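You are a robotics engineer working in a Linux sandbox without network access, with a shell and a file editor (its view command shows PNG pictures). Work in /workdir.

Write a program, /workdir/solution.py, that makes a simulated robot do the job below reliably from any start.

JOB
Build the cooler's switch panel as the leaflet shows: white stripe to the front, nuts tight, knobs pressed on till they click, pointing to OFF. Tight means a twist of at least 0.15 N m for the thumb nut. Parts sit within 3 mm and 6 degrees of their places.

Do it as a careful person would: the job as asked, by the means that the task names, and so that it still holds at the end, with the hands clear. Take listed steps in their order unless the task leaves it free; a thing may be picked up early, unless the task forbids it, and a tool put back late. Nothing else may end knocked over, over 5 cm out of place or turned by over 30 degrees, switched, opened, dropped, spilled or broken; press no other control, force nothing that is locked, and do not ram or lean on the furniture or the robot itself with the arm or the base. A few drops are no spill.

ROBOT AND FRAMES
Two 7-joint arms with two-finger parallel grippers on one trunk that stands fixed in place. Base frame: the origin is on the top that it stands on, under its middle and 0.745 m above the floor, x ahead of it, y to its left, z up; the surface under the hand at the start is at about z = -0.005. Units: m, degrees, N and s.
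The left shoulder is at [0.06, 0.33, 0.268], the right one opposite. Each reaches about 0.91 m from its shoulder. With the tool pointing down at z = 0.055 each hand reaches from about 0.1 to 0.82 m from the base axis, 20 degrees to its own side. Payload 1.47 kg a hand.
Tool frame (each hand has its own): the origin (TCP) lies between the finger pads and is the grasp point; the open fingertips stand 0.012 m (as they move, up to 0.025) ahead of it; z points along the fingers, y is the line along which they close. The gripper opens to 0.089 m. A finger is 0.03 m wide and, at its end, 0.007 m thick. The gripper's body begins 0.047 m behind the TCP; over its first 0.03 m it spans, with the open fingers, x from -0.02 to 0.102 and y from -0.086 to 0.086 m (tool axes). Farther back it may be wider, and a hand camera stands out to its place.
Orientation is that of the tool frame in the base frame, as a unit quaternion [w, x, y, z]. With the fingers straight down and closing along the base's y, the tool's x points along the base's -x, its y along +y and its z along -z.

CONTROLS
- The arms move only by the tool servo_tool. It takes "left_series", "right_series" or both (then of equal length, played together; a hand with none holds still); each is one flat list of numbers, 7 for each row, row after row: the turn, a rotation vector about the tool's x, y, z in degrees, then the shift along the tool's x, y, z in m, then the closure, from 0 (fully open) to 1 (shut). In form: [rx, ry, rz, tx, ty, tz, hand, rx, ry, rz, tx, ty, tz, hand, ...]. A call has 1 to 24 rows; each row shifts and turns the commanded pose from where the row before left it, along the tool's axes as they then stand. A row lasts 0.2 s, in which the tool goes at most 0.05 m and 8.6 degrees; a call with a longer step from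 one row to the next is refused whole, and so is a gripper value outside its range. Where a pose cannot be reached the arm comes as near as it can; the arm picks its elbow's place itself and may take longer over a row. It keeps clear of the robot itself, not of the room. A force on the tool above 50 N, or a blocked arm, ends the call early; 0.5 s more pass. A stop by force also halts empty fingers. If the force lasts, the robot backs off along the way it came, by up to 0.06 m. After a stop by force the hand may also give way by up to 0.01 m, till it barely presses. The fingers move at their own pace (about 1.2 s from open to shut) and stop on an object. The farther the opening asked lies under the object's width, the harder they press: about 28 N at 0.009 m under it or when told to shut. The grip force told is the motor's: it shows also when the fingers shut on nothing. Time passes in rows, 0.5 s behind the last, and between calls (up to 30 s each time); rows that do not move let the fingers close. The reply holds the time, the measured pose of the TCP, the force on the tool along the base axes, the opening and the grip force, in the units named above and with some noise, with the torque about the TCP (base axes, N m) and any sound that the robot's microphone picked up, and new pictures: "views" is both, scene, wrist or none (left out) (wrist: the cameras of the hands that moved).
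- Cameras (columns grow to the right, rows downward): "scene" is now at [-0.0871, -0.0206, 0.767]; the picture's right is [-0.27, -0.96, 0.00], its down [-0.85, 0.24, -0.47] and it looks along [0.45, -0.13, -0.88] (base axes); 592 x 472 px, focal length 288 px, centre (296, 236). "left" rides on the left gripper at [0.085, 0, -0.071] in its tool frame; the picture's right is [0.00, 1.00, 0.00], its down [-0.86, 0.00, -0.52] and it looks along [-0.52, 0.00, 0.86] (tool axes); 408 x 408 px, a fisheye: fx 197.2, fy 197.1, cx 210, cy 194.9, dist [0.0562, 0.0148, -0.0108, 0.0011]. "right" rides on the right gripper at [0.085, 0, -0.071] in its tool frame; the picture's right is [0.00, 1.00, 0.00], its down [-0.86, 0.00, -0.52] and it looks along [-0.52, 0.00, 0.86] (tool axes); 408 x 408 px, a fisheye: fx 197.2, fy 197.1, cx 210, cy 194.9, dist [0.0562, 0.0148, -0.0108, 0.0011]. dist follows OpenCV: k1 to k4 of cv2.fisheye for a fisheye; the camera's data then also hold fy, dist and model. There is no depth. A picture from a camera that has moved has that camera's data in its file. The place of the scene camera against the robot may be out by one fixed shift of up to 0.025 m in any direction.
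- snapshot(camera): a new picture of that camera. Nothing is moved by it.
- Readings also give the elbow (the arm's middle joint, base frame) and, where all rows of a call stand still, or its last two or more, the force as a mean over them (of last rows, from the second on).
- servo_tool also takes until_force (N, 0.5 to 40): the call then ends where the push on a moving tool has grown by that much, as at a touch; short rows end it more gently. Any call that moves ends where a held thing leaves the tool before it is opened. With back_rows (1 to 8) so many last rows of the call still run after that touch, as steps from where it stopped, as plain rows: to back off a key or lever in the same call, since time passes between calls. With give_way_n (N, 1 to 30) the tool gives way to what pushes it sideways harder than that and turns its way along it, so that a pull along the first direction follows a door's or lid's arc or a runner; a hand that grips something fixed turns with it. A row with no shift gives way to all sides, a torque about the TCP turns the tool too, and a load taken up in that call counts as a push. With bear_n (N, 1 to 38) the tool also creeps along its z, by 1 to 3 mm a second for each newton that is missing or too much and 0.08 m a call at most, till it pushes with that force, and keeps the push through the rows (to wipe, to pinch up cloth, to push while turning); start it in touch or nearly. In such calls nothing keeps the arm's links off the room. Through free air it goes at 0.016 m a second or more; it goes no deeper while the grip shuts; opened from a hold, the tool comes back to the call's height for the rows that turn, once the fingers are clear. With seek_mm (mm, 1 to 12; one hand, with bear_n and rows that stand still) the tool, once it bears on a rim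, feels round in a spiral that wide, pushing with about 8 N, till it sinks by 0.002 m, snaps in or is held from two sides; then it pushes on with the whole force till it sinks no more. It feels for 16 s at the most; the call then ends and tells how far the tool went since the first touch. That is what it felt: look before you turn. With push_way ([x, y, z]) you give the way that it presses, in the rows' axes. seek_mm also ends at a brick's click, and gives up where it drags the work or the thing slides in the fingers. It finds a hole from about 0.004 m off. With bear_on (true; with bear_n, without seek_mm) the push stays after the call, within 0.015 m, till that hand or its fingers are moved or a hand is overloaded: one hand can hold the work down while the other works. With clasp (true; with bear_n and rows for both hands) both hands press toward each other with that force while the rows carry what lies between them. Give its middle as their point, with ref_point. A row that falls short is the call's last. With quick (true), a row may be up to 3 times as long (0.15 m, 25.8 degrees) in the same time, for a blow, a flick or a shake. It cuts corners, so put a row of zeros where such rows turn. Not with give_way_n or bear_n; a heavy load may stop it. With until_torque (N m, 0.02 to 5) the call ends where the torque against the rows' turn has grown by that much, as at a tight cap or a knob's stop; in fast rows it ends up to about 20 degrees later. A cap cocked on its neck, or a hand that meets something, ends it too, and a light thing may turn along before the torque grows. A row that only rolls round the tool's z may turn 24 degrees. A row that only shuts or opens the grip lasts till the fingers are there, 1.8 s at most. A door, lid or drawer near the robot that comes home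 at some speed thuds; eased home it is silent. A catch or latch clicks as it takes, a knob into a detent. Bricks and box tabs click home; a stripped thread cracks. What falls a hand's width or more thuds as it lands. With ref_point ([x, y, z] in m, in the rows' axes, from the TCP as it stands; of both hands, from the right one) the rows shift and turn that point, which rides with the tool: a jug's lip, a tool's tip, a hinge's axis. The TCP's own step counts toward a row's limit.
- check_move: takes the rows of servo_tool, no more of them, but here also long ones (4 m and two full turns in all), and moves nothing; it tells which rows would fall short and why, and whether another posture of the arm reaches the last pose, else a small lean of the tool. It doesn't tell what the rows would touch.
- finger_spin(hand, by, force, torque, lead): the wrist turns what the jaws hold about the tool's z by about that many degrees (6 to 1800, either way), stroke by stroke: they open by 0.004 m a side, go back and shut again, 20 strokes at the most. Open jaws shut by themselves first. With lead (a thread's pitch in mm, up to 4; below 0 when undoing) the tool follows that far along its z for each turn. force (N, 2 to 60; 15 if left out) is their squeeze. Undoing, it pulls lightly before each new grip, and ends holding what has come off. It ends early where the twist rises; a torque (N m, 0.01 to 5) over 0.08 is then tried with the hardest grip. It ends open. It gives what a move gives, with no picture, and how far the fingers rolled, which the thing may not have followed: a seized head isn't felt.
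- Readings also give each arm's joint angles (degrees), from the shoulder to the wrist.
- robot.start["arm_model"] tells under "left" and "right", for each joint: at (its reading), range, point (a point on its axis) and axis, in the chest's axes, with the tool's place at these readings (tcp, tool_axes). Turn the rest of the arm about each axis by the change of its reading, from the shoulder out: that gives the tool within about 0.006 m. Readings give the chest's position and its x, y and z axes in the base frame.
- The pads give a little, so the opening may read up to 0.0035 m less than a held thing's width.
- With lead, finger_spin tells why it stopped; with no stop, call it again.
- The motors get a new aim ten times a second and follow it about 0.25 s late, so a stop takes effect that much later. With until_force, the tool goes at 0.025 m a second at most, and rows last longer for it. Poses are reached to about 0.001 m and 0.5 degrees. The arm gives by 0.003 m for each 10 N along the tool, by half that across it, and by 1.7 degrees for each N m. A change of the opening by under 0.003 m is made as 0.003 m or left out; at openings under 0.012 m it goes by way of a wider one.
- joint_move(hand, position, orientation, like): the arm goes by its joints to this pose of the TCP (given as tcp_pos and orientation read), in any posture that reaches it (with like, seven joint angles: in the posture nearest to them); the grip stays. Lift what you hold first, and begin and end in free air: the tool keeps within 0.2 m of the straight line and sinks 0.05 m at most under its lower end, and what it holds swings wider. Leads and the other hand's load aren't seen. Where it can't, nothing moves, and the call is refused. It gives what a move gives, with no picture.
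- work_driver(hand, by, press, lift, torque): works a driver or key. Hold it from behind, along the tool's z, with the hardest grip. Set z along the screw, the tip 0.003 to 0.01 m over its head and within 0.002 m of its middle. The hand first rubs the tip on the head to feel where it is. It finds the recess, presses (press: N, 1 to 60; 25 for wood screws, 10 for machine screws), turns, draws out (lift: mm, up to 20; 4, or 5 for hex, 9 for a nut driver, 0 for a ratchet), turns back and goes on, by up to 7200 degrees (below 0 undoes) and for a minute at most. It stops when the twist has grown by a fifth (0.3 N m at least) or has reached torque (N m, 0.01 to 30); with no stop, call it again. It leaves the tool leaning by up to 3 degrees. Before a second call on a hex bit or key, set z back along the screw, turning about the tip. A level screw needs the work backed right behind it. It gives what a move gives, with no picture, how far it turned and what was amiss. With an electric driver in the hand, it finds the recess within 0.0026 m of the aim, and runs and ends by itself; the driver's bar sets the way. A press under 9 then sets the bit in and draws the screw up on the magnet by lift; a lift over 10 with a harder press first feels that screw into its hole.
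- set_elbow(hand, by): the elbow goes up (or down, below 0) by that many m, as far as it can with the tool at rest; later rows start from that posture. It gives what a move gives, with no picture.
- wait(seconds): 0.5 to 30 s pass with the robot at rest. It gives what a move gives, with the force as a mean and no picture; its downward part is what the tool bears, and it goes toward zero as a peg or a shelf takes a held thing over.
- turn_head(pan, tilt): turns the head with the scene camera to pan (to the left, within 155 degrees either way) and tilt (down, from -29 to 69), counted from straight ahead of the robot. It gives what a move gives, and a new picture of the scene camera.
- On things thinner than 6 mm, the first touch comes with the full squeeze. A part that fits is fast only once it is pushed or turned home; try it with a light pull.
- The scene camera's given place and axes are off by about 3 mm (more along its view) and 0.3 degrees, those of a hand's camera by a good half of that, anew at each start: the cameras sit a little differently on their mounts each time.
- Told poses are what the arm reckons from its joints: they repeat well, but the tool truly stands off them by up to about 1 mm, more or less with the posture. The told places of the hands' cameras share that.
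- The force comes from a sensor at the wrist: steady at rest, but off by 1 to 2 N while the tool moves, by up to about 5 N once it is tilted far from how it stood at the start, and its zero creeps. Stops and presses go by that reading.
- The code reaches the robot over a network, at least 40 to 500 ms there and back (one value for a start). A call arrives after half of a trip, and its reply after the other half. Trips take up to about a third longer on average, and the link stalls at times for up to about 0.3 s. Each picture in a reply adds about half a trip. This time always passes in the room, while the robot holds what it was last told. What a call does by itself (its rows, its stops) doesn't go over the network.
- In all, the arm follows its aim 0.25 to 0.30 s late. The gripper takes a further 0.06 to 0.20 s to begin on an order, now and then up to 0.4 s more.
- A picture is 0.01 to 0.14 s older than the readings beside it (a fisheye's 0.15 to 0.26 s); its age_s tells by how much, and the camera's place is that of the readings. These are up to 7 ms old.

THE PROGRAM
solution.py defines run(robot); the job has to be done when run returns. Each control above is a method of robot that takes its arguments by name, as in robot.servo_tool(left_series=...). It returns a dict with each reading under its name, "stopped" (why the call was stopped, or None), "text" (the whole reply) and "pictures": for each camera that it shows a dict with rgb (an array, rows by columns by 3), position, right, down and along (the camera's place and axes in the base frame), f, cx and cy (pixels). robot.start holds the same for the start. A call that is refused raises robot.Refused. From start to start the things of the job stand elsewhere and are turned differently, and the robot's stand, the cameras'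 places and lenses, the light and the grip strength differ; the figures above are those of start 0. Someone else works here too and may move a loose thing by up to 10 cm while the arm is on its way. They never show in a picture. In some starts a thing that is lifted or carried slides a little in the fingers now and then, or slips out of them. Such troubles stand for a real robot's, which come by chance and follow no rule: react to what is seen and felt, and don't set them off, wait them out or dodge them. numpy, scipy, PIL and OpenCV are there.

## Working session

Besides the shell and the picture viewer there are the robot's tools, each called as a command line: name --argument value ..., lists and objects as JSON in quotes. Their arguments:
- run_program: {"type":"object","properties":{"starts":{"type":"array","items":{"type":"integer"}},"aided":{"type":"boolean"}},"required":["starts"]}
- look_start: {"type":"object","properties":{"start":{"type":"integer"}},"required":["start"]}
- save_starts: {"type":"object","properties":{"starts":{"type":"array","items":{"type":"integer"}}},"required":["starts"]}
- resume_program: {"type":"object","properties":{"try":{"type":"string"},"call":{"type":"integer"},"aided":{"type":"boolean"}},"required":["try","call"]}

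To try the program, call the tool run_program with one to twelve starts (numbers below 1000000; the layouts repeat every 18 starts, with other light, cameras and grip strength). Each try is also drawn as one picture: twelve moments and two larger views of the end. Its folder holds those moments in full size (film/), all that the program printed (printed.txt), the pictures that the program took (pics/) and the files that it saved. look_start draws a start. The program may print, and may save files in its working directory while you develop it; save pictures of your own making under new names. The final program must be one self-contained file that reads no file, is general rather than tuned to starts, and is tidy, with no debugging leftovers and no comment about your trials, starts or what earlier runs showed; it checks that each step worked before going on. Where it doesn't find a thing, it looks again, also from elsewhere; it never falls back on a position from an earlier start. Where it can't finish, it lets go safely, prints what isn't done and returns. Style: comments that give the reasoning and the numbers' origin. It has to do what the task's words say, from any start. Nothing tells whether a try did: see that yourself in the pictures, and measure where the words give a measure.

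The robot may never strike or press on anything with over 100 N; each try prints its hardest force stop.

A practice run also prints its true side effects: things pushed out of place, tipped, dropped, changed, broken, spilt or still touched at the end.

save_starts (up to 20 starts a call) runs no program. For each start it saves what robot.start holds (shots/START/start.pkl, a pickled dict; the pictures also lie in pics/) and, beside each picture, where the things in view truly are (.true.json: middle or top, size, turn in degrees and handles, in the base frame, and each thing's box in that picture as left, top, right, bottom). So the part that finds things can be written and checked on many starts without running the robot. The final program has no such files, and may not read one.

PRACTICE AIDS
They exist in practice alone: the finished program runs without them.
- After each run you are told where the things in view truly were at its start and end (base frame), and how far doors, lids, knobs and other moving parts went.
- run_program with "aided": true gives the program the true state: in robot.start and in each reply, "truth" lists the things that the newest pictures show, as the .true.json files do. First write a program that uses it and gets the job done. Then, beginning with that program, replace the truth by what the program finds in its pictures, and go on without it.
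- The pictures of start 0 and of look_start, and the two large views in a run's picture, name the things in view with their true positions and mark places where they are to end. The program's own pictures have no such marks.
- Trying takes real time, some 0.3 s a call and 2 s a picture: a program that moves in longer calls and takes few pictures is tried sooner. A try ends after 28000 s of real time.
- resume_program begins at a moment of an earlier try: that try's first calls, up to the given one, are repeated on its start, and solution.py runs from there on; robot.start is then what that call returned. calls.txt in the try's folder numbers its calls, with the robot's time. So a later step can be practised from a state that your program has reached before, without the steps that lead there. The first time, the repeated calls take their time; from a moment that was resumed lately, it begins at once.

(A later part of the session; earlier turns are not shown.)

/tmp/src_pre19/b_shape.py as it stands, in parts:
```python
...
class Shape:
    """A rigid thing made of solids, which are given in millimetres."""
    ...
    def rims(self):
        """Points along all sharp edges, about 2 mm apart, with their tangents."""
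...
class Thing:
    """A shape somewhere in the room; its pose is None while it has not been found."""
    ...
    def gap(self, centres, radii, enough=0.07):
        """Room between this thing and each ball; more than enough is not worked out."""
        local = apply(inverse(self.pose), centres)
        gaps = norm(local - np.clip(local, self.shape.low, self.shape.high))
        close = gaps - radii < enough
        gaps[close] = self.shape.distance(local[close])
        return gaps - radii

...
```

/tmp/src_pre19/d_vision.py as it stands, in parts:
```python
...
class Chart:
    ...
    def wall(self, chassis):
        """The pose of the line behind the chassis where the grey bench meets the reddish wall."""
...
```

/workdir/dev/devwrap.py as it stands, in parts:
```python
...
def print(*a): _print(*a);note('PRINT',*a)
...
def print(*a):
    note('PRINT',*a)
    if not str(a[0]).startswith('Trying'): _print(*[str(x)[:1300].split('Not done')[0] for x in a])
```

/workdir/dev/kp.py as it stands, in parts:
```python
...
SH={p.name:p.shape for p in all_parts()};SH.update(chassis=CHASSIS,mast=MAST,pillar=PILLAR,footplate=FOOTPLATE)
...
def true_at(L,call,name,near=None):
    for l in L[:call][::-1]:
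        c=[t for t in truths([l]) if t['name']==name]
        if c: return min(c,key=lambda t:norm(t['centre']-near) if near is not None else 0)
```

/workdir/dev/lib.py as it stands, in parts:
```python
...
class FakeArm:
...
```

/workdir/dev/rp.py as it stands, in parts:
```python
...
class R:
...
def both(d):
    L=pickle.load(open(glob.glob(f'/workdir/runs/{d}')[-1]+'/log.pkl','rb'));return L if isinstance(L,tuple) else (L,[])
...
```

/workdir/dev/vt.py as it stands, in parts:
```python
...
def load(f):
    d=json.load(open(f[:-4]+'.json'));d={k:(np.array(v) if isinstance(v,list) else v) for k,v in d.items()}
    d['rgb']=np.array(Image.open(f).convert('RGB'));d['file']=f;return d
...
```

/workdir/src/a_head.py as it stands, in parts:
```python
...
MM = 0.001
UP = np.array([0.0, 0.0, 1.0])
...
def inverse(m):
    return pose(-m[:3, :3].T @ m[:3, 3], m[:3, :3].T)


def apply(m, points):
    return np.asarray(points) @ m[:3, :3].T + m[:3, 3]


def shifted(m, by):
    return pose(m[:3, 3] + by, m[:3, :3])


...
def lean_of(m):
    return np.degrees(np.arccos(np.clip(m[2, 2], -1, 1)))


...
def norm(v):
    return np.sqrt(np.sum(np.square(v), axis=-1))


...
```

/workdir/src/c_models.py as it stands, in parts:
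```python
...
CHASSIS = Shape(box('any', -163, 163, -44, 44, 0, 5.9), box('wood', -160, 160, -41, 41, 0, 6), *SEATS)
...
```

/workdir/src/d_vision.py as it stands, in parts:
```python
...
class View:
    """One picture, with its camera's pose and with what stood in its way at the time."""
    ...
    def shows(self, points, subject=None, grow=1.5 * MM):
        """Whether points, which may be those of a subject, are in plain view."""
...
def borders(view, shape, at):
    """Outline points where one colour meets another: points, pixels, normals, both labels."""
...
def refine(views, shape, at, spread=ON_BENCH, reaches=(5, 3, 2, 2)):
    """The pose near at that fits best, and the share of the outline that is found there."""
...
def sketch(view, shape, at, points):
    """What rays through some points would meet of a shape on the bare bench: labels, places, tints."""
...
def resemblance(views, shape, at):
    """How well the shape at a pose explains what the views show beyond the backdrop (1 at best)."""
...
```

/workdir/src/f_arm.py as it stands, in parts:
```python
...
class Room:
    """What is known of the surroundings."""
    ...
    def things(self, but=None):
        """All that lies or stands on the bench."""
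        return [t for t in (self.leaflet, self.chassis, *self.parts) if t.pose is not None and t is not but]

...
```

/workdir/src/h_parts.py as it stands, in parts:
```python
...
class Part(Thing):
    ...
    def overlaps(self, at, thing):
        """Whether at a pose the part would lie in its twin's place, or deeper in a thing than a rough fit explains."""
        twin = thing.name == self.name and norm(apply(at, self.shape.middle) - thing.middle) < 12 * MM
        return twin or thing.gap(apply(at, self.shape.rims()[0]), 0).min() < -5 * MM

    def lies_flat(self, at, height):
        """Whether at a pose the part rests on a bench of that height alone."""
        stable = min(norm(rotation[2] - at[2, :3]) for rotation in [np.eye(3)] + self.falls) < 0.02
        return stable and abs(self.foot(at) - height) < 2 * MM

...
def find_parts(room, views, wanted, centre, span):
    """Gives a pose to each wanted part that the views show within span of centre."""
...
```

```bash
cd /workdir && grep -l find_parts dev/t*.py; cat dev/t55.py; echo ----; cat dev/lib.py | head -40; cat src/g_survey.py; sed -n '/^class Room/,$p' src/f_arm.py
```

```text
dev/t10.py
dev/t40.py
dev/t55.py
dev/t8.py
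from kp import *
from multiprocessing import Pool
def one(a):
    d,c=a.split(':');L,K=keeps(d);k=next(k for k in K if k['call']>int(c) and k['tag']=='search')
    room=Room(R(L[0][2]));room.height=k['height'];V=k['views'];NB=V[0].neighbours;room.chassis.pose=NB[0].pose;room.chassis.shape=CHASSIS
    for p,n in zip(room.parts,NB[1:]): p.pose=n.pose
    for v in V: v.neighbours=[room.chassis,*room.parts,*room.footplates,*room.body[:3]]
    p=next(p for p in room.parts if p.name==k['part'] and p.pose is None);p.dropped=True;p.lost_at=[shifted(room.chassis.pose,0.1*UP)]
    t0=time.time();find_parts(room,V,[p],k['at'][:3,3],k['radius']+0.04);t=true_at(L,k['call'],k['part'],k['at'][:3,3])
    return f"{a[-6:]} {p.name[:5]} {time.time()-t0:.0f}s "+('none' if p.pose is None else f"{p.scored(nearest(V,p.pose[:3,3]),p.pose)[0]:.2f} {'P' if p.perched else '-'} l{lean_of(p.pose):.0f}/{t.get('tilt')} d{1000*norm((t['centre']-p.middle)[:2]):.1f} z{1000*(t['foot_top_z'][0]-p.foot(p.pose)):.1f}")
A=[f'021_start{a}' for a in '67:78 67:341 69:243 69:332 70:396 70:499 71:42 72:43 72:157 73:97 73:269 74:39 75:140 75:352 77:322 77:541 78:162 79:50'.split()]
with Pool(2) as P: print('\n'.join(P.map(one,sys.argv[1:] or A,1)))
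----
import glob,pickle,sys,time,json
for _f in sorted(glob.glob('/workdir/src/*.py')): exec(compile(open(_f).read(),_f,'exec'))
from vt import tile,load,pics
np.set_printoptions(precision=4,suppress=True,linewidth=170)
def overlay(v,items,size=None,scale=5,masked=True):
    U=[borders(v,s,T)[1] for s,T in items];uv=np.concatenate(U)
    if not len(uv): return np.zeros((10,10,3),np.uint8)
    c=(uv.min(0)+uv.max(0))/2
    w,h=size if size else (uv.max(0)-uv.min(0)+16).astype(int)
    M=np.array([[scale,0,(w/2-c[0])*scale],[0,scale,(h/2-c[1])*scale]])
    im=cv2.warpAffine(np.ascontiguousarray(v.picture['rgb']),M,(int(w*scale),int(h*scale)),flags=cv2.INTER_CUBIC)
    im=np.clip(im*1.3,0,255).astype(np.uint8)
    for p in uv@M[:,:2].T+M[:,2]: cv2.circle(im,(int(round(p[0])),int(round(p[1]))),1,(255,0,255),-1)
    return im
def fmt(T): return f'{(T[:3,3]*1000).round(2)} yaw {yaw_of(T):.2f} lean {lean_of(T):.2f}'
class FakeArm:
    def __init__(s,n): s.side=n;s.lens_error=np.eye(4)
    def take(s,r):
        q=r[s.side+'_orientation'];s.tool=pose(r[s.side+'_tcp_pos'],Rotation.from_quat([*q[1:],q[0]]).as_matrix());s.gap=r[s.side+'_finger_gap']
# ----------------------------------------------------------------------------
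# Getting to know the bench
# ----------------------------------------------------------------------------

def first_look(robot, room):
    """Finds the chassis and the leaflet roughly, before any arm moves."""
    picture = robot.start['pictures']['scene']
    for pan in (0, 35, -35, None):
        views = [room.view(picture)]
        chart = Chart(views, room.height + 0.008, (0.35, 0), (0.42, 0.72))
        # The robot faces the bench, so the chassis's back points more ahead than behind.
        yaw = yaw_of(chart.find(CHASSIS_IN_JIG, range(-180, 0, 5))[1])
        likeness, chassis = chart.find(CHASSIS_IN_JIG, yaw + np.arange(-3, 4))
        chassis[2, 3] = room.height
        leaflet, quality = find_leaflet(views, chassis)
        if likeness > 0.2 and quality > 0.45:
            room.chassis.pose, room.wall.pose, room.leaflet.pose = chassis, chassis, leaflet
            return
        if pan is not None:
            picture = robot.turn_head(pan=pan, tilt=62)['pictures']['scene']
    raise Trouble('the chassis and the leaflet are not to be seen')


def sweep(room, spots, views, count, heights=(0.2, 0.34), sharpness=600):
    """Adds up to count hand views, each time the one that shows most of what is still poorly seen.

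    Sharpness is in pixels a metre on the bench, summed over the views as squares.
    """
    def seen(view):
        scale = view.picture['f'] * (view.eye[2] - room.height) / norm(spots - view.eye) ** 2
        return np.minimum(view.shows(spots, grow=0.012) * (scale / sharpness) ** 2, 0.7)

    offers = []
    for arm in room.arms:
        joints = arm.plain_postures(240, heights, (0, -15, -25))
        offers += [(arm, q, seen(room.view(arm.picture, arm, q))) for q in joints[arm.spare(joints, arm.gap).min(1) > 0.03]]
    known = sum((seen(view) for view in views), np.zeros(len(spots)))
    for _ in range(count):
        gains = [np.sqrt(np.minimum(known + new, 1)).mean() - np.sqrt(np.minimum(known, 1)).mean() for *_, new in offers]
        # Past 80 degrees of its first joint an arm has to thread by the mast.
        effort = [1 + norm((q - arm.joints) * WEIGHTS) / 400 + (q[0] > 80) + (arm.tool[2, 3] > 0.5) for arm, q, _ in offers]
        best = np.argmax(np.divide(gains, effort))
        if gains[best] < 0.005:
            break
        arm, joints, _ = offers.pop(best)
        try:
            arm.travel(joints)
        except NoWay:
            note('noway', arm.side, arm.joints.round(), joints.round())  #D
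            continue
        views.append(arm.look())
        known += seen(views[-1])
        note('sweep', arm.side, gains[best], np.minimum(known, 1).mean())  #D
    return views


def on_bench(room, points, margin=0.015):
    """Whether points are over the bench, by a margin, and within a hand's reach."""
    reach = np.minimum(*[norm((points - at)[..., :2]) for at in SHOULDER.values()])
    return (BENCH.distance(apply(inverse(room.chassis.pose), points)) < -margin) & (reach < 0.85)


def bench_spots(room, centre, radius):
    """A grid over a round piece of the bench."""
    grid = np.mgrid[-1:1:25j, -1:1:25j, 0:1].reshape(3, -1).T
    spots = [*centre[:2], room.height + 0.015] + grid[norm(grid) <= 1] * radius
    return spots[on_bench(room, spots)]


def measure_bench(room, views):
    """Replaces the scene camera's rough places by those from the hands, which also give the height."""
    rough = room.chassis.pose
    chart = Chart(views, room.height + 0.008, rough[:2, 3], (0.24, 0.24))
    chassis = chart.find(CHASSIS_IN_JIG, yaw_of(rough) + np.arange(-6, 6.1, 2))[1]
    chassis[2, 3] = room.height
    room.chassis.pose, quality = refine(views, CHASSIS_IN_JIG, chassis, LEVEL, (4, 3, 2, 2))
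    note('chassis', room.chassis.pose, quality)  #D
    if quality < 0.4:
        raise Trouble('the hand cameras do not find the chassis')
    room.chassis.pose = calibrate(views, room.arms, room.chassis.shape, room.chassis.pose)
    room.chassis.shape, room.wall.pose, room.height = CHASSIS, room.chassis.pose, room.chassis.pose[2, 3]
    leaflet, room.leaflet.pose = shifted(room.leaflet.pose, (room.chassis.pose - rough)[:3, 3]), None
    room.leaflet.pose = refine(views, LEAFLET_FACE, leaflet, reaches=(8, 5, 3, 2))[0]
    note('leaflet', room.leaflet.pose, apart(leaflet, room.leaflet.pose))  #D
class Room:
    """What is known of the surroundings."""

    def __init__(self, robot):
        self.height = -0.005  # The bench top as told, until the cameras have measured it.
        feet = [pose(at * [1, 1, 0]) for at in SHOULDER.values()]
        self.body = [*(Thing('pillar', PILLAR, at) for at in feet), Thing('mast', MAST, pose()), Thing('pole', POLE, POLE_POSE)]
        self.footplates = [Thing('footplate', FOOTPLATE, at) for at in feet]  # Parts may stand over their edges.
        self.wall, self.leaflet = Thing('wall', WALL), Thing('leaflet', LEAFLET)
        self.chassis, self.parts = Thing('chassis', CHASSIS_IN_JIG), all_parts()
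        self.doing, self.mishaps = None, []  # The grasp of this step, and of each that went wrong.
        self.heard = ''  # The sounds since the last part was brought to its seat.
        self.arms = [Arm(robot, self, side) for side in SHOULDER]

    def things(self, but=None):
        """All that lies or stands on the bench."""
        return [t for t in (self.leaflet, self.chassis, *self.parts) if t.pose is not None and t is not but]

    def gaps(self, centres, radii, but=None):
        """The room that a set of balls has to spare, with one column for each obstacle."""
        # Big balls are links, whose place the servo may shift; the fingertips go where they are told.
        margin = np.where(radii > 0.03, 0.02, np.where(radii > 0.01, 0.005, 0.001))
        columns = [centres[..., 2] - self.height - radii - margin]
        columns += [t.gap(centres, radii + margin) for t in self.things(but)]
        # The robot's own guard halts a hand 10 to 25 mm from a pillar and up to 8 mm from the pole.
        columns += [t.gap(centres, radii + {PILLAR: 0.013, POLE: 0.01, MAST: 0.007}[t.shape]) for t in self.body]
        if self.wall.pose is not None:
            columns.append(self.wall.gap(centres, radii + 0.03))
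        return np.stack(columns, -1).min(-2)

    def view(self, picture, arm=None, joints=None):
        """The view of a picture just taken or, with joints, of one that arm could take from there."""
        screens = self.body + [t for t in self.things() if t is self.leaflet]
        neighbours = [self.chassis, *self.parts, *self.footplates, *self.body[:3]]
        centres, radii, told = [], [], camera_of(picture)
        for a in self.arms:
            at = joints if a is arm and joints is not None else a.joints
            balls = BALLS[BALLS[:, 0] < 5] if a is arm else BALLS
            centres.append(ball_centres(a.side, at, balls))
            radii.append(balls[:, 4] * MM)
            screens.append(Thing('fingers', finger_shape(a.gap), a.tool if at is a.joints else tool_at(a.side, at)))
            if a.load:
                screens.append(Thing(a.load.name, a.load.shape, a.load.pose))
                neighbours.remove(a.load)
        if joints is not None:
            told = tool_at(arm.side, joints) @ arm.mount
        return View(picture, told, arm, screens, neighbours, np.concatenate(centres), np.concatenate(radii))


def rows_between(start, target, step):
    """Servo rows, without the closure, along the straight line between two poses."""
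    twist = Rotation.from_matrix(start[:3, :3].T @ target[:3, :3]).as_rotvec()
    way = start[:3, :3].T @ (target[:3, 3] - start[:3, 3])
    count = int(np.ceil(max(norm(way) / step, np.degrees(norm(twist)) / 8, 0.5)))
    return [[*np.degrees(twist / count), *Rotation.from_rotvec(-twist * i / count).apply(way / count)]
            for i in range(count)]


STILL = [0.0] * 6
OPEN = 0.089
# How far a degree of each joint moves the hand, against a degree of the first.
WEIGHTS = np.array([1, 1, 0.8, 0.8, 0.6, 0.6, 0.35])
# Joints two to six of a waiting arm: the hand 0.58 m high, out of the other's way; the
# whole arm under the shelf; the hand 0.19 m from its pillar, which lets it pass the mast.
DRAWN_UP, DUCKED, FOLDED = (-22, 0, 75, 0, 127), (-25, 0, 130, 0, 75), (-58, 0, 144, 0, 94)


class Arm:
    def __init__(self, robot, room, side):
        self.robot, self.room, self.side = robot, room, side
        self.read(robot.start)
        self.closure = 0.0
        self.picture = robot.start['pictures'][side]
        self.mount = inverse(self.tool) @ camera_of(self.picture)
        self.lens_error = np.eye(4)
        self.load, self.in_hand, self.grasp = None, None, None
        self.column = Thing('waiting arm', Shape(cyl('white', 84, 200, 850)), pose(SHOULDER[side] * [1, 1, 0]))
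        self.random, self.trail = np.random.default_rng(0), []

    @property
    def other(self):
        return next(a for a in self.room.arms if a is not self)

    def read(self, reply):
        w, x, y, z = reply[self.side + '_orientation']
        self.tool = pose(reply[self.side + '_tcp_pos'], Rotation.from_quat([x, y, z, w]).as_matrix())
        self.joints = np.array(reply[self.side + '_joint angles'])
        self.force = np.array(reply[self.side + '_wrist_force'])
        self.twist = reply[self.side + '_torque'][2]
        self.gap = reply[self.side + '_finger_gap']

    def call(self, control, **arguments):
        try:
            reply = getattr(self.robot, control)(**arguments)
        except self.robot.Refused as refusal:
            raise NoWay(f'the {self.side} arm refuses a move: {refusal}') from refusal
        self.room.heard += reply.get('heard') or ''
        for arm in self.room.arms:
            arm.read(reply)
        for arm in self.room.arms:
            part = arm.load
            if part:
                part.pose = arm.tool @ arm.in_hand
                if 'left the tool' in reply['text'] or arm.gap < arm.grasp.hold.width - 4 * MM:
                    arm.load = None
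                    part.drop()
                    raise Slip(f'the {part.name} slipped out of the fingers')
        return reply

    def series(self, rows):
        return {self.side + '_series': [float(v) for row in rows for v in (*row, self.closure)]}

    def servo(self, rows, **options):
        """Plays rows.  A stop is trouble unless the call asked for it."""
        for i in range(0, len(rows), 24):
            reply = self.call('servo_tool', **self.series(rows[i:i + 24]), **options)
            if reply['stopped']:
                if 'asked' not in reply['stopped'] and 'seek_mm' not in options:
                    raise Trouble(reply['stopped'])
                break
        return reply

    def can_slide(self, target):
        rows = rows_between(self.tool, target, 0.03)
        text = self.robot.check_move(**self.series(rows))['text']  #D
        if 'fall short' in text: note('SHORT', self.joints.round(), text[-260:].replace('\n', ' '))  #D
        return 'fall short' not in text  #D
        return 'fall short' not in self.robot.check_move(**self.series(rows))['text']

    def slide(self, target, step=0.02, **options):
        """A straight move.  It is checked first: after falling short, the arm would be off in all later rows."""
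        if not self.can_slide(target):
            raise NoWay(f'the {self.side} hand does not reach far enough')
        return self.servo(rows_between(self.tool, target, step), **options)

    def settle(self, target, tolerance=0.25 * MM):
        """Brings the tool over target more finely than one move does.

        The joints stick through steps under a millimetre, so each correction goes by
        way of a point 5 mm higher and a little aside, which sets them all sliding alike.
        """
        outward = unit((target[:3, 3] - SHOULDER[self.side]) * [1, 1, 0])
        detour = nudged(target, [*(5 * UP + 2 * np.cross(UP, outward)) * MM, 0, 0, 0.02])
        start = self.tool
        for _ in range(5):
            self.servo(rows_between(start, detour, 0.02) + rows_between(detour, target, 0.003))
            if norm((self.tool - target)[:2, 3]) < tolerance:
                break
            # Part of what is left is chance, and would come back reversed if all of it were corrected.
            start = shifted(self.tool, 0.4 * (target - self.tool)[:3, 3])

    def shift(self, by, step=0.02, **options):
        return self.servo(rows_between(self.tool, shifted(self.tool, by), step), **options)

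    def roll(self, degrees, step=24, **options):
        count = int(abs(degrees) / step) + 1
        return self.servo([[0, 0, degrees / count, 0, 0, 0]] * count, **options)

    def grip(self, gap):
        self.closure = float(np.clip(1 - gap / OPEN, 0, 1))
        self.servo([STILL])

    def look(self, target=None):
        """A picture from the hand, here or at target.  It lags by a quarter second, hence the rows of rest."""
        rows = [STILL] if target is None else rows_between(self.tool, target, 0.02) + [STILL] * 2
        return self.room.view(self.servo(rows, views='wrist')['pictures'][self.side], self)

    def study(self, point):
        """Views of a point from here and from as nearly straight over it as there is room.

        From straight over, errors of height and shaded sides don't shift what is seen.
        """
        here, views = self.tool, [self.look()]
        for share in (1, 0.5, 0.25):
            by = share * (point - views[0].eye) * [1, 1, 0]
            over, in_view = shifted(here, by), views[0].frames(point - by + 0.02 * HEXAGON).all()
            if in_view and self.slid_posture(self.joints, over, self.gap) is not None and self.can_slide(over):
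                views.append(self.look(over))
                self.shift((here - self.tool)[:3, 3])
                break
        return views

    def spare(self, joints, gap, work=None):
        """The room to spare in each of some postures, with one column for each obstacle.

        The part that is worked on counts neither as an obstacle nor as a load.
        """
        balls = [BALLS[9:], finger_balls(gap)]
        if self.load and not work:
            points = self.load.shape.rims()[0]
            balls.append([(7, *p, 2) for p in apply(self.in_hand, points[::len(points) // 60 + 1]) / MM])
        balls = np.concatenate(balls)
        centres, radii = ball_centres(self.side, joints, balls), balls[:, 4] * MM
        gaps = self.room.gaps(centres, radii, work or self.load)
        # The robot's own guard sets in where the balls are 16 to 22 mm apart.
        return np.c_[gaps, self.other.column.gap(centres, radii).min(-1), self_gap(ball_centres(self.side, joints)) - 0.02]

    def between(self, joints, others):
        """The least room between this arm in each of some postures and the other in any of its."""
        balls = BALLS[5:]  # The pillars stand still, and count as part of the room.
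        theirs = ball_centres(self.other.side, np.atleast_2d(others), balls)
        radii = (balls[:, 4:] + np.tile(balls[:, 4], len(theirs))) * MM
        return np.array([(cdist(centres, theirs.reshape(-1, 3)) - radii).min()
                         for centres in ball_centres(self.side, np.atleast_2d(joints), balls)])

    def plain_postures(self, count, heights, pitches=(0,)):
        """Random postures with the whole arm in one upright plane."""
        found = []
        while len(found) < count:
            place = SHOULDER[self.side] * [1, 1, 0] + [self.random.uniform(0.2, 0.55), 0, self.random.uniform(*heights)]
            joints = postures(self.side, pose(place, downward(180, self.random.choice(pitches))), np.zeros(1))
            for q in np.repeat(joints[np.abs(joints[:, 4]) < 1][:1], 4, 0):
                q[[0, 6]] = self.random.uniform(-160, 160, 2)
                found.append(q)
        return np.array(found)

    def swings(self, bend, roll, step):
        """One bend of the arm, swung all round by its first joint."""
        return np.array([[q, *bend, roll] for q in self.joints[0] + np.arange(-300, 301, step) if abs(q) < 165])

    def nearest_posture(self, tool, like):
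        joints = postures(self.side, tool, np.clip(like[6] * SENSE[self.side][6] + np.arange(-30, 30.1), -168, 168))
        return joints[np.abs(joints - like).sum(1).argmin()] if len(joints) else None

    def slid_posture(self, start, tool, gap, work=None):
        """The posture in which a short straight move from start ends, or None if it is not clear and smooth."""
        joints = self.nearest_posture(tool, start)
        if joints is None or np.abs(joints - start).max() > 45:
            return None
        return joints if self.spare(np.linspace(start, joints, 4)[1:], gap, work).min() >= 0 else None

    def route(self, goal, barred):
        """Postures that lead to goal by straight, clear joint moves (a lazily checked road map)."""
        def spare(joints):
            apart_by = self.between(joints, self.other.joints) - 0.05
            # Loose parts are 40 mm tall at most, and may have been moved since they were seen.
            aloft = link_frames(self.side, joints)[0][:, 7, 2] - self.room.height - 0.09
            return np.c_[self.spare(joints, self.gap), apart_by, aloft]

        def clear(a, b):
            way = np.linspace(a, b, int(np.abs((b - a) * WEIGHTS).max() / 3) + 3)
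            gaps, (tips, axes) = spare(way), (links[:, 7] for links in link_frames(self.side, way))
            # joint_move takes a way of its own if the straight one swings 0.2 m wide or sinks 0.05 m.
            direct = cdist(tips, np.linspace(tips[0], tips[-1], 20)).min(1).max() < 0.16
            direct &= tips[:, 2].min() > min(tips[0, 2], tips[-1, 2]) - 0.035
            # It refuses to tip a load by 35 degrees on the way.
            leans = np.degrees(np.arccos(np.clip(-axes[:, 2, 2], -1, 1)))
            direct &= not self.load or leans.max() < max(leans[0], leans[-1]) + 20
            return direct and (gaps >= np.minimum(np.minimum(gaps[0], gaps[-1]) - 0.003, 0.015)).all()

        if self.between(goal, self.other.joints)[0] < 0.015:
            raise NoWay('the arms are in each other\'s way')
        ends = np.array([self.joints, goal])
        raised = [self.nearest_posture(shifted(tool_at(self.side, q), lift * UP + aside), q)
                  for q in ends for lift in (0.03, 0.1, 0.22) for aside in (0, *0.11 * HEXAGON)]
        plain = self.plain_postures(200, (0.12, 0.5))
        plain[::2, 6] = ends[self.random.integers(2, size=len(plain[::2])), 6]
        stops = np.vstack([*(q for q in raised if q is not None), plain, np.linspace(*ends, 5)[1:-1], *self.trail[-10:],
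                           self.swings(DRAWN_UP, goal[6], 30), *(self.swings(FOLDED, roll, 30) for roll in (-100, 100))])
        nodes = np.concatenate([ends, stops[spare(stops).min(1) > 0.01]])
        # Low ways are preferred, since a part may slip out of the fingers.
        heights = link_frames(self.side, nodes)[0][:, 7, 2]
        cost = cdist(nodes * WEIGHTS, nodes * WEIGHTS) + 20 + 100 * (heights + heights[:, None])
        for a, b in barred:
            cost[np.ix_(norm(nodes - a) < 10, norm(nodes - b) < 10)] = 0
        passed = np.zeros(cost.shape, bool)
        for attempt in range(400):
            # As long moves keep failing, chains of short ones are favoured, which thread narrow passages.
            before, path = dijkstra(cost ** min(1 + attempt // 40, 4), indices=0, return_predecessors=True)[1], [1]
            if before[1] < 0:
                break
            while path[0]:
                path.insert(0, before[path[0]])
            for a, b in zip(path, path[1:]):
                passed[a, b] = passed[a, b] or clear(nodes[a], nodes[b])
                if not passed[a, b]:
                    cost[a, b] = cost[b, a] = 0
                    break
            else:
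                short = [0]
                while short[-1] != 1:
                    a = short[-1]
                    short.append(next(b for b in path[::-1] if passed[a, b] or cost[a, b] and clear(nodes[a], nodes[b])))
                return nodes[short[1:]]
        raise NoWay(f'the {self.side} arm has no clear way')

    def follow(self, goal, tolerance=0.5):
        """Moves through free air into the posture goal, while the other arm stays put."""
        barred = []
        for _ in range(4):
            if np.abs(goal - self.joints).max() < tolerance:
                return
            for joints in self.route(goal, barred):
                tool = tool_at(self.side, joints)
                x, y, z, w = Rotation.from_matrix(tool[:3, :3]).as_quat().tolist()
                try:
                    reply = self.call('joint_move', hand=self.side, position=tool[:3, 3].tolist(),
                                      orientation=[w, x, y, z], like=joints.tolist())
                except NoWay:
                    note('refused', self.side, self.joints, joints)  #D
                    barred.append((self.joints, joints))
                    break
                self.trail.append(joints)  # The way in through a narrow passage is also the way out.
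                note('move', self.side, tool[:3, 3], joints.round(), 'off', np.abs(joints - self.joints).max())  #D
                if reply['stopped']:
                    raise Trouble(reply['stopped'])
            else:
                return
        raise NoWay(f'the {self.side} arm refuses the move')

    def travel(self, goal):
        """Moves into the posture goal.  Only one arm is out at a time: the other draws up first."""
        self.other.withdraw(np.linspace(self.joints, goal, 6))
        self.follow(goal)

    def withdraw(self, others):
        """Goes to wait, swung as little as will keep clear of some postures of the other arm."""
        joints = np.concatenate([self.swings(bend, self.joints[6], 15) for bend in (DRAWN_UP, DUCKED, FOLDED)])
        joints = joints[self.spare(joints, self.gap).min(1) > 0.005]
        price = np.abs(joints[:, 0] - self.joints[0]) + joints[:, 3] + 150 * (joints[:, 0] > 105)  # That is behind the mast.
        price -= 4000 * np.minimum(self.between(joints, others[[0, -1]]), 0.08) + 2000 * self.between(joints, others).clip(0, 0.08)
        for choice in joints[np.argsort(price)[:8]]:
            with suppress(NoWay):
                return self.follow(choice, 6)
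```

```bash
cd /workdir/dev && cat > t71.py <<'EOF'
# collect all searches after drops into small pickles
from kp import *
import os
os.makedirs('/tmp/S',exist_ok=True);n=0
for d in sorted(glob.glob('/workdir/runs/02[0-9]_*')):
    d=d.split('/')[-1]
    try: L,K=both(d)
    except Exception as e: print(d,e);continue
    for k in K:
        if k['tag']!='search' or 'height' not in k or not k['views']: continue
        nv=len(k['views']);tr=[]
        i=k['call']-1;seen=0
        while seen<nv and i>0:
            r=L[i][2]
            if r.get('pictures'): seen+=1;tr+=[t for t in r.get('truth',[]) if t['name']==k['part']]
            i-=1
        last=true_at(L,k['call'],k['part'],k['at'][:3,3])
        st={a:b for a,b in L[0][2].items() if a!='truth'}
        pickle.dump((k,tr,last,st),open(f"/tmp/S/{d}_{k['call']:04d}.pkl",'wb'));n+=1
print(n)
EOF
python t71.py; ls /tmp/S | wc -l; du -sh /tmp/S; cat ../src/b_shape.py | sed -n 1,139p; cat ../src/c_models.py
```

```text
350
350
1.5G	/tmp/S
# ----------------------------------------------------------------------------
# Shapes: boxes and upright cylinders, used both for seeing and for clearance
# ----------------------------------------------------------------------------

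# Colours of top faces as the cameras show them once the bench is scaled to a grey of 115.
# A solid of 'any' colour only takes up room: its outline is not looked for.
COLOURS = {
    'bench': (115, 115, 115), 'any': (110, 100, 90), 'blue': (28, 68, 114), 'black': (34, 33, 33),
    'yellow': (156, 122, 28), 'red': (120, 28, 24), 'green': (40, 82, 42), 'brass': (115, 78, 20),
    'navy': (66, 76, 110), 'white': (176, 171, 167), 'cream': (155, 152, 142), 'wood': (122, 95, 63),
    'steel': (170, 165, 160), 'grey': (104, 105, 109), 'slate': (62, 63, 66), 'hole': (14, 14, 14),
}
LABELS = list(COLOURS)
# A second round of labels stands for upright faces, which get two thirds of the light.
PALETTE = np.array([np.multiply(colour, light) for light in (1, 0.65) for colour in COLOURS.values()], np.float32)


def box(colour, x0, x1, y0, y1, z0, z1):
    return colour, (x0, y0, z0), (x1, y1, z1), False, 0


def cyl(colour, radius, z0, z1, x=0, y=0, bore=0):
    return colour, (x - radius, y - radius, z0), (x + radius, y + radius, z1), True, bore


class Shape:
    """A rigid thing made of solids, which are given in millimetres."""

    def __init__(self, *solids):
        colour, low, high, is_round, bore = zip(*solids)
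        low, high = np.array(low) * MM, np.array(high) * MM
        self.solids = solids
        self.label = np.array([LABELS.index(c) for c in colour])
        self.centre, self.half = (low + high) / 2, np.abs(high - low) / 2
        self.round, self.bore = np.array(is_round), np.array(bore) * MM
        self.low, self.high = (self.centre - self.half).min(0), (self.centre + self.half).max(0)
        self.middle = (self.low + self.high) / 2
        self.size = norm(self.high - self.middle)
        self._rims = None

    def rims(self):
        """Points along all sharp edges, about 2 mm apart, with their tangents."""
        if self._rims is None:
            points, tangents = [], []
            for c, h, is_round, bore in zip(self.centre, self.half, self.round, self.bore):
                for side in (1, -1) if h[2] > 0.3 * MM else (1,):
                    for r in [r for r in (h[0], bore) if is_round and r > 0]:
                        a = np.linspace(0, 2 * np.pi, int(np.clip(r / MM * 3, 12, 48)), False)
                        points.append(c + np.c_[r * np.cos(a), r * np.sin(a), 0 * a + side * h[2]])
                        tangents.append(np.c_[-np.sin(a), np.cos(a), 0 * a])
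                    for axis, other in itertools.product(range(3), (1, -1)):
                        if is_round or h[axis] < 0.9 * MM:
                            continue
                        count = int(np.clip(h[axis] / MM, 1, 40))
                        u = np.tile(np.insert([float(other), side], axis, 0), (count, 1))
                        u[:, axis] = np.linspace(-1, 1, count + 2)[1:-1]
                        points.append(c + u * h)
                        tangents.append(np.tile(np.eye(3)[axis], (count, 1)))
            self._rims = np.concatenate(points), np.concatenate(tangents)
        return self._rims

    def outline(self, eye):
        """The rims plus the cylinders' flanks as they are seen from eye."""
        points, tangents = ([a] for a in self.rims())
        for c, h in zip(self.centre[self.round], self.half[self.round]):
            across = unit(np.array([c[1] - eye[1], eye[0] - c[0], 0])) * h[0]
            rise = np.linspace(-1, 1, int(h[2] / MM) + 2)[1:-1, None] * h[2] * UP
            points += [c + across + rise, c - across + rise]
            tangents.append(np.tile(UP, (2 * len(rise), 1)))
        return np.concatenate(points), np.concatenate(tangents)

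    def cast(self, eye, points, grow=0.0):
        """First hit of the rays eye -> points: its label (0 for none) and its share of the way."""
        o = (eye - self.centre).astype(np.float32)
        d = (points - eye).astype(np.float32) + np.float32(1e-9)
        h = (self.half + grow).astype(np.float32)
        mid, span = -o.T[:, None] / d.T[..., None], h.T[:, None] / np.abs(d.T[..., None])
        near, far = (mid - span).max(0), (mid + span).min(0)
        k = self.round
        if k.any():
            flat = (d[:, :2] ** 2).sum(1)[:, None]
            closest = -(d[:, :2] @ o[k, :2].T) / flat
            miss = (d[:, :1] * o[k, 1] - d[:, 1:2] * o[k, 0]) ** 2 / flat
            outer = np.sqrt(np.maximum(h[k, 0] ** 2 - miss, 0) / flat)
            inner = np.sqrt(np.maximum(self.bore[k] ** 2 - miss, 0) / flat)
            enter = np.maximum(near[:, k], closest - outer)
            near[:, k] = np.where(np.abs(enter - closest) < inner, closest + inner, enter)
            far[:, k] = np.minimum(far[:, k], closest + outer)
        near[(near >= far) | (near <= 0)] = np.inf
        share = near.min(1)
        return np.where(np.isfinite(share), self.label[near.argmin(1)], 0), share

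    def lit(self, eye, points, up):
        """Like cast, but faces that don't look up get the labels of their shaded colours."""
        label, share = self.cast(eye, points)
        hit = label > LABELS.index('any')
        ends = eye + (points[hit] - eye) * share[hit, None]
        label[hit] += len(LABELS) * (self.distance(ends + 0.04 * MM * up) < 0.02 * MM)
        return label, share

    def distance(self, points):
        """Signed distance of points from the nearest solid."""
        rel = np.abs(points[..., None, :] - self.centre)
        d = rel - self.half
        k = self.round
        d[..., k, 0] = norm(rel[..., k, :2]) - self.half[k, 0]
        d[..., k, 1] = -1
        return (norm(np.maximum(d, 0)) + np.minimum(d.max(-1), 0)).min(-1)


class Thing:
    """A shape somewhere in the room; its pose is None while it has not been found."""

    def __init__(self, name, shape, at=None):
        self.name, self.shape, self.pose = name, shape, at

    @property
    def middle(self):
        return apply(self.pose, self.shape.middle)

    def gap(self, centres, radii, enough=0.07):
        """Room between this thing and each ball; more than enough is not worked out."""
        local = apply(inverse(self.pose), centres)
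        gaps = norm(local - np.clip(local, self.shape.low, self.shape.high))
        close = gaps - radii < enough
        gaps[close] = self.shape.distance(local[close])
        return gaps - radii

    def cast(self, eye, points, grow=0.0):
        """Like Shape.cast, in the base frame."""
        label, share = np.zeros(len(points), int), np.full(len(points), np.inf)
        way = self.middle - eye
        near = way @ way - (unit(points - eye) @ way) ** 2 < (self.shape.size + 2 * grow) ** 2
        if near.any():
            back = inverse(self.pose)
            label[near], share[near] = self.shape.cast(apply(back, eye), apply(back, points[near]), grow)
        return label, share


# ----------------------------------------------------------------------------
# The panel's parts, measured in millimetres from close pictures.  Each has its
# origin under its middle; on the chassis x runs to the right and y to the back.
# ----------------------------------------------------------------------------

def switch_shape(colour):
    return Shape(box(colour, -14.7, 14.7, -12.7, 12.7, 0, 21), cyl(colour, 4.7, 21, 27.4), cyl('white', 3, 27.4, 40),
                 *[box('brass', x - 2.1, x + 2.1, 12.7, 21, 4.6, 5.1) for x in (-7.5, 0, 7.5)])


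def switch_frame(colour, x):
    return [box(colour, x - 18.5, x + 18.5, -16.5, -13.6, 11, 17.4),
            *[box(colour, x + s * 15.7, x + s * 18.5, -13.6, 13.6, 11, 17.4) for s in (1, -1)],
            *[box(colour, x + s * 11.1, x + s * 18.5, 13.6, 16.5, 11, 17.4) for s in (1, -1)]]


SEATS = (box('cream', -147.8, 147.8, -28.8, 28.8, 6, 11),
         *switch_frame('blue', -72), *switch_frame('black', 0), *switch_frame('yellow', 72),
         cyl('red', 11.4, 11, 17.3, x=-36, bore=8.5), cyl('green', 12.4, 11, 17.3, x=36, bore=9.5),
         box('cream', -122, -98, -21, 21, 11, 19), box('cream', 102, 118, -18, 18, 11, 23),
         *[s for x in (-137, 137) for s in (cyl('cream', 6, 11, 34, x=x), cyl('steel', 2.8, 34, 55, x=x))])
CHASSIS_IN_JIG = Shape(box('wood', -162.5, 162.5, -43.5, 43.5, 0, 6), *SEATS)
# The chassis has 2 mm of play in its jig, so the jig's own outline is left out of fine measures.
CHASSIS = Shape(box('any', -163, 163, -44, 44, 0, 5.9), box('wood', -160, 160, -41, 41, 0, 6), *SEATS)
PLATE = Shape(box('navy', -148, 148, -29, 29, 0, 26), box('white', -144, 144, -29.2, -29, 8.5, 16.7),
              *[cyl('hole', r, 25.9, 26.1, x=x) for x, r in
                ((-137, 3.4), (-72, 5.7), (-36, 6.75), (0, 5.7), (36, 7.2), (72, 5.7), (137, 3.4))])
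LAMP = Shape(cyl('red', 7.7, 0, 12), cyl('red', 5.75, 12, 29.8))
FUSE = Shape(cyl('green', 8.8, 0, 12.8), cyl('green', 6.45, 12.8, 30.5))
CAPACITOR = Shape(box('grey', -8.6, 8.6, -17.6, 17.6, 0, 21))
NUT = Shape(cyl('brass', 7, 0, 5), cyl('brass', 10.8, 5, 14.2), cyl('hole', 3, 14.1, 14.3))
KNOB = Shape(cyl('white', 19, 0, 17.3), cyl('hole', 3, -0.1, 0.1), box('red', -1.2, 1.2, 4.3, 16.7, 17.7, 17.9))

# What stands out of the face plate for a nut and for a knob, with the plate around it.
PLATE_TOP = (box('any', -26, 26, -26, 26, -3, -2), cyl('navy', 20, -3, -1.5))
STUD = Shape(cyl('steel', 2.8, 0, 18), *PLATE_TOP)
SHAFT = Shape(cyl('white', 3, 0, 13), *PLATE_TOP)

# The leaflet is a tent card.  Its origin is the middle of its face's foot, from
# where the face leans back; all that lies behind the face counts as solid.
LEAFLET_FACE = Shape(box('white', -210, 210, 0, 0.1, 0, 308))
LEAFLET = Shape(box('white', -213, 213, -3, 20, -5, 312), box('white', -213, 213, 0, 170, 0, 200))
LEAFLET_LEAN = pose(rotation=turn(0, -30))
# The jig is screwed to the bench, so the bench and the wall behind it are given in the jig's frame.
# From about 0.35 m to the right the wall carries a shelf on tapering brackets.
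BENCH = Shape(box('bench', -700, 700, -340, 460, -1000, 1000))
WALL = Shape(box('wood', -3000, 3000, 460, 1500, -100, 2000),
             *[box('wood', 230, 3000, y, 460, z, 2000) for y, z in ((420, 570), (370, 660), (310, 710), (205, 745))])

# The wide open fingers' pads and tips in the tool frame, as their camera sees them.
PADS = Shape(*[solid for s in (1, -1) for solid in (
    box('hole', -13.8, 13.8, s * 44.2, s * 46.2, -30, 11.1), box('hole', -14.6, 14.6, s * 46.2, s * 52.2, -30, 11.9),
    box('any', 0, 20, s * 45, s * 56, -30, 0), box('any', -20, 20, s * 41, s * 56, -40, -28))])


def fingertip(gap):
    """How far the tips stand ahead of the TCP: the fingers swing on 55 mm links."""
    return np.sqrt(0.055 ** 2 - (gap / 2 - 0.009) ** 2) - 0.0298


def finger_shape(gap):
    g, tip = gap / 2 / MM, fingertip(gap) / MM
    return Shape(*[solid for s in (1, -1) for solid in (
        box('hole', -15, 15, s * g, s * (g + 7), tip - 38, tip),
        box('hole', -15, 15, s * (g + 2), s * (g + 12), tip - 45, tip - 18),
        box('hole', -18, 18, s * g, s * (g + 40), tip - 75, tip - 38))])
```

```bash
cd /workdir/dev && cat > sb.py <<'EOF'
# search benchmark helpers
from kp import *
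import collections
def load_search(f):
    k,tr,last,st=pickle.load(open(f,'rb'))
    room=Room(R(st));room.height=k['height'];NB=k['views'][-1]['neighbours'];room.chassis.pose=NB[0][1];room.chassis.shape=CHASSIS;room.wall.pose=k['wall']
    for p,(n,at) in zip(room.parts,NB[1:]): p.pose=at
    V=[View(v['picture'],v['camera'],FakeArm('x'),[Thing(n,SH.get(n) or Shape(*[('hole',*x[1:]) for x in s]),p) for n,s,p in v['screens']],[room.chassis,*room.parts,*room.footplates,*room.body[:3]],v['centres'],v['radii']) for v in k['views']]
    room.leaflet.pose=next(p for n,s,p in k['views'][0]['screens'] if n=='leaflet')
    for p in room.parts:
        if p.pose is not None and (np.abs(apply(inverse(room.chassis.pose),p.middle)[:2])<[0.16,0.03]).all(): p.seat=True
    p=next(p for p in room.parts if p.name==k['part'] and p.pose is None);p.dropped=True;p.lost_at=[shifted(room.chassis.pose,0.1*UP)]
    others=[q.middle for q in room.parts if q.name==p.name and q.pose is not None]
    tr=[t for t in tr if all(norm(t['centre']-o)>0.012 for o in others)]
    return room,V,p,k,(tr[0] if tr else None)
def files(limit=3):
    cnt=collections.Counter();out=[]
    idx=pickle.load(open('/tmp/S.idx','rb')) if glob.glob('/tmp/S.idx') else {}
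    for f in sorted(glob.glob('/tmp/S/*.pkl')):
        if f not in idx: k=pickle.load(open(f,'rb'))[0];idx[f]=(k['part'],k['radius'])
        key=(f[:-9],idx[f][0]);cnt[key]+=1
        if cnt[key]<=limit: out.append(f)
    pickle.dump(idx,open('/tmp/S.idx','wb'));return out,idx
EOF
cat > t72.py <<'EOF'
from sb import *
from multiprocessing import Pool
def seen_share(views,shape,at):
    out=[]
    for v in views:
        pts=np.random.default_rng(0).uniform(shape.low,shape.high,(100,3))
        label,ends,_=sketch(v,shape,at,apply(at,pts))
        out.append(v.shows(ends[label>0],shape,0).mean())
    return sorted(out)[::-1]
def one(f):
    room,V,p,k,t=load_search(f);rec=[];orig=p.recognise
    def recognise(views,rough,perched=False):
        s,at=orig(views,rough,perched)
        if s>0.12:
            rim=apply(at,p.shape.rims()[0]);g=np.min([th.gap(rim,0) for th in room.body+room.things(p)]+[rim[:,2]-room.height],0)
            rec.append(dict(f=f,name=p.name,s=s,at=at,q=refine(views,p.shape,at,(1e-5,1e-5,0,0,0,0),(2,))[1],r=resemblance(views,p.shape,at),vis=seen_share(views,p.shape,at),
                n=[len(borders(v,p.shape,at)[0]) for v in views],ov=any(p.overlaps(at,th) for th in room.body+room.things(p)),inside=(g<-0.5*MM).mean(),gap=g.min(),flat=p.lies_flat(at,room.height),
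                d=norm(t['centre']-apply(at,p.shape.middle)) if t else 9,tilt=t and t.get('tilt'),lean=lean_of(at),local=apply(inverse(room.chassis.pose)@at,p.shape.middle)))
        return 0,at
    p.recognise=recognise
    find_parts(room,V,[p],k['at'][:3,3],k['radius']+0.04)
    return dict(f=f,name=p.name,t=t,rec=rec,inside=t is not None and np.abs(np.array(t['centre'])-k['at'][:3,3])[:2].max()<k['radius']+0.03)
if __name__=='__main__':
    F,idx=files(2);print(len(F),collections.Counter(idx[f][0] for f in F),flush=True)
    with Pool(2) as P: res=P.map(one,F,1)
    pickle.dump(res,open('/tmp/cands.pkl','wb'))
EOF
export OMP_NUM_THREADS=1 OPENBLAS_NUM_THREADS=1; time python t72.py
```

```text
178 Counter({'capacitor': 32, 'black switch': 26, 'yellow switch': 24, 'pointer knob': 23, 'fuse holder': 19, 'thumb nut': 18, 'blue switch': 14, 'face plate': 11, 'pilot lamp': 11})
Still running in the background as job /tmp/bash_jobs.1000/0655dfda8605 (pid 12411).
```

```bash
cd /workdir/dev && cat > t73.py <<'EOF'
import pickle,numpy as np,collections
res=pickle.load(open('/tmp/cands.pkl','rb'))
def pick(r,f):
    best=None;b=0.2
    for c in r['rec']:
        s=f(c)
        if s>b: best,b=c,s
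        if b>0.5: break
    return best
def ev(f,show=False):
    C=collections.Counter()
    for r in res:
        c=pick(r,f);kind='none' if c is None else 'ok' if c['d']<0.015 else 'WRONG';C[(r['inside'],kind)]+=1
        if show and (kind=='WRONG' or kind=='none' and r['inside']):
            good=[x for x in r['rec'] if x['d']<0.015]
            def d(c): return f"s{c['s']:.2f} q{c['q']:.2f} r{c['r']:.2f} v{c['vis'][0]:.2f} n{sum(c['n'])} in{c['inside']:.2f} g{c['gap']*1000:.0f} {'F' if c['flat'] else 'P'} {np.round(c['local']*1000).astype(int)}"+' OV'*bool(c['ov'])
            print(r['f'][7:10],r['f'][16:-4],r['name'][:5],int(r['inside']),'|',c and d(c),'| true',good and d(max(good,key=lambda x:x['s'])))
    print({f'{int(a)}{b}':n for (a,b),n in sorted(C.items())})
if __name__=='__main__': ev(lambda c:c['s']*(not c['ov']),True)
EOF
python t73.py
```

```text
020 62_0592 thumb 0 | s0.58 q0.74 r0.79 v1.00 n162 in0.00 g0 F [277 104   8] | true []
021 67_0381 fuse  1 | s0.26 q0.41 r0.56 v1.00 n158 in0.00 g3 P [54 40 31] | true s0.22 q0.47 r0.50 v1.00 n131 in0.07 g-2 P [55 42 23]
021 71_0072 yello 1 | s0.47 q0.66 r0.68 v0.95 n236 in0.14 g-3 P [87 34 20] | true s0.46 q0.71 r0.64 v1.00 n316 in0.11 g-2 P [67 42 22]
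021 75_0584 face  1 | None | true s0.14 q0.30 r0.33 v1.00 n1257 in0.00 g0 F [28 87 12]
021 75_0600 face  1 | None | true []
021 77_0286 capac 0 | s1.00 q1.00 r0.00 v0.30 n6 in0.48 g-5 P [-76  -8  17] | true []
021 77_0794 point 0 | s0.35 q0.79 r0.69 v1.00 n213 in0.00 g-0 P [-10 -65  10] | true []
021 77_0933 point 0 | s0.61 q0.88 r0.73 v1.00 n264 in0.00 g-0 P [80 86 10] | true []
022 80_0491 capac 1 | s0.35 q0.59 r0.55 v1.00 n96 in0.00 g12 P [-96 -26  58] | true s0.20 q0.39 r0.53 v1.00 n320 in0.00 g-0 F [-314   60   17]
022 80_0502 capac 0 | s0.32 q0.39 r0.82 v0.96 n154 in0.00 g-0 F [ 98 -68   9] | true []
022 80_1363 point 0 | s0.28 q0.64 r0.76 v1.00 n217 in0.00 g-0 P [136  90   8] | true []
022 81_0511 thumb 0 | s0.71 q0.85 r0.85 v1.00 n194 in0.00 g0 F [223 224   6] | true []
022 81_0713 thumb 0 | s0.63 q0.76 r0.83 v1.00 n224 in0.00 g0 F [275 134   6] | true []
022 82_0349 thumb 0 | s0.58 q0.68 r0.81 v1.00 n171 in0.00 g0 F [-223  -40    7] | true []
022 82_0861 point 0 | s0.38 q0.72 r0.81 v1.00 n285 in0.00 g-0 P [215 -56   9] | true []
022 85_0766 point 1 | None | true s0.54 q0.55 r0.86 v1.00 n197 in0.10 g-7 P [-117  -24   49] OV
022 86_0452 capac 0 | s0.30 q0.46 r0.59 v0.67 n38 in0.00 g0 F [-563   79   17] | true []
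022 86_0467 capac 0 | s0.26 q0.44 r0.60 v1.00 n218 in0.00 g0 F [-487  179    8] | true []
022 87_0423 thumb 1 | None | true []
022 87_0437 thumb 1 | s0.55 q0.79 r0.67 v0.44 n18 in0.59 g-5 P [143  22   5] | true []
022 91_0208 fuse  1 | s0.21 q0.60 r0.36 v1.00 n107 in0.00 g0 F [ 200 -129    8] | true s0.20 q0.41 r0.49 v1.00 n149 in0.03 g-1 P [25 60 12]
022 91_0223 fuse  0 | s0.52 q0.65 r0.68 v1.00 n39 in0.00 g6 P [33 55 27] | true s0.47 q0.65 r0.68 v1.00 n36 in0.00 g5 P [31 55 20]
022 91_0989 point 0 | s0.69 q0.91 r0.82 v1.00 n342 in0.00 g-0 P [ 261 -102    9] | true []
023 95_0046 capac 1 | s0.42 q0.52 r0.80 v0.86 n129 in0.51 g-7 P [118  -1  14] | true s0.27 q0.51 r0.41 v1.00 n451 in0.00 g-0 F [-196  179    9]
023 95_0291 capac 0 | s0.85 q0.86 r0.55 v0.73 n15 in0.59 g-10 P [32 17  7] | true []
024 106_0215 capac 0 | s0.38 q0.59 r0.40 v1.00 n66 in0.06 g-1 F [-229  451   11] | true []
024 106_0223 capac 0 | s0.84 q0.90 r0.46 v1.00 n59 in0.01 g-1 P [-86   9  52] | true []
024 107_0199 capac 1 | s0.84 q0.48 r0.47 v0.50 n53 in0.32 g-4 P [215 -60  10] | true []
024 107_0210 capac 0 | s0.40 q0.56 r0.00 v0.17 n14 in0.74 g-4 F [-64  -2   7] | true s0.36 q0.51 r0.68 v1.00 n215 in0.00 g0 F [-93 161   8]
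024 109_0283 capac 1 | s0.31 q0.56 r-0.03 v1.00 n75 in0.00 g-0 F [-343 -121   10] | true s0.22 q0.47 r0.22 v1.00 n294 in0.02 g-3 F [-53 -57   8]
024 109_0291 capac 0 | s0.33 q0.38 r0.90 v0.99 n173 in0.00 g0 F [-424  -84   10] | true []
025 106_0190 capac 0 | s0.90 q1.00 r0.66 v0.43 n16 in0.70 g-14 P [-95  -6   5] | true []
025 106_0198 capac 0 | s0.80 q0.69 r0.00 v0.30 n21 in0.51 g-4 P [-70   2  17] | true []
025 107_0205 capac 1 | s0.87 q0.00 r0.00 v0.08 n0 in0.84 g-14 P [-59  14  -1] | true []
025 107_0240 capac 1 | s0.55 q0.66 r0.30 v0.82 n210 in0.26 g-4 P [-71   5  25] | true s0.14 q0.34 r0.41 v1.00 n343 in0.00 g0 F [-93 167  10]
{'0WRONG': 21, '0none': 2, '0ok': 2, '1WRONG': 10, '1none': 4, '1ok': 139}
```

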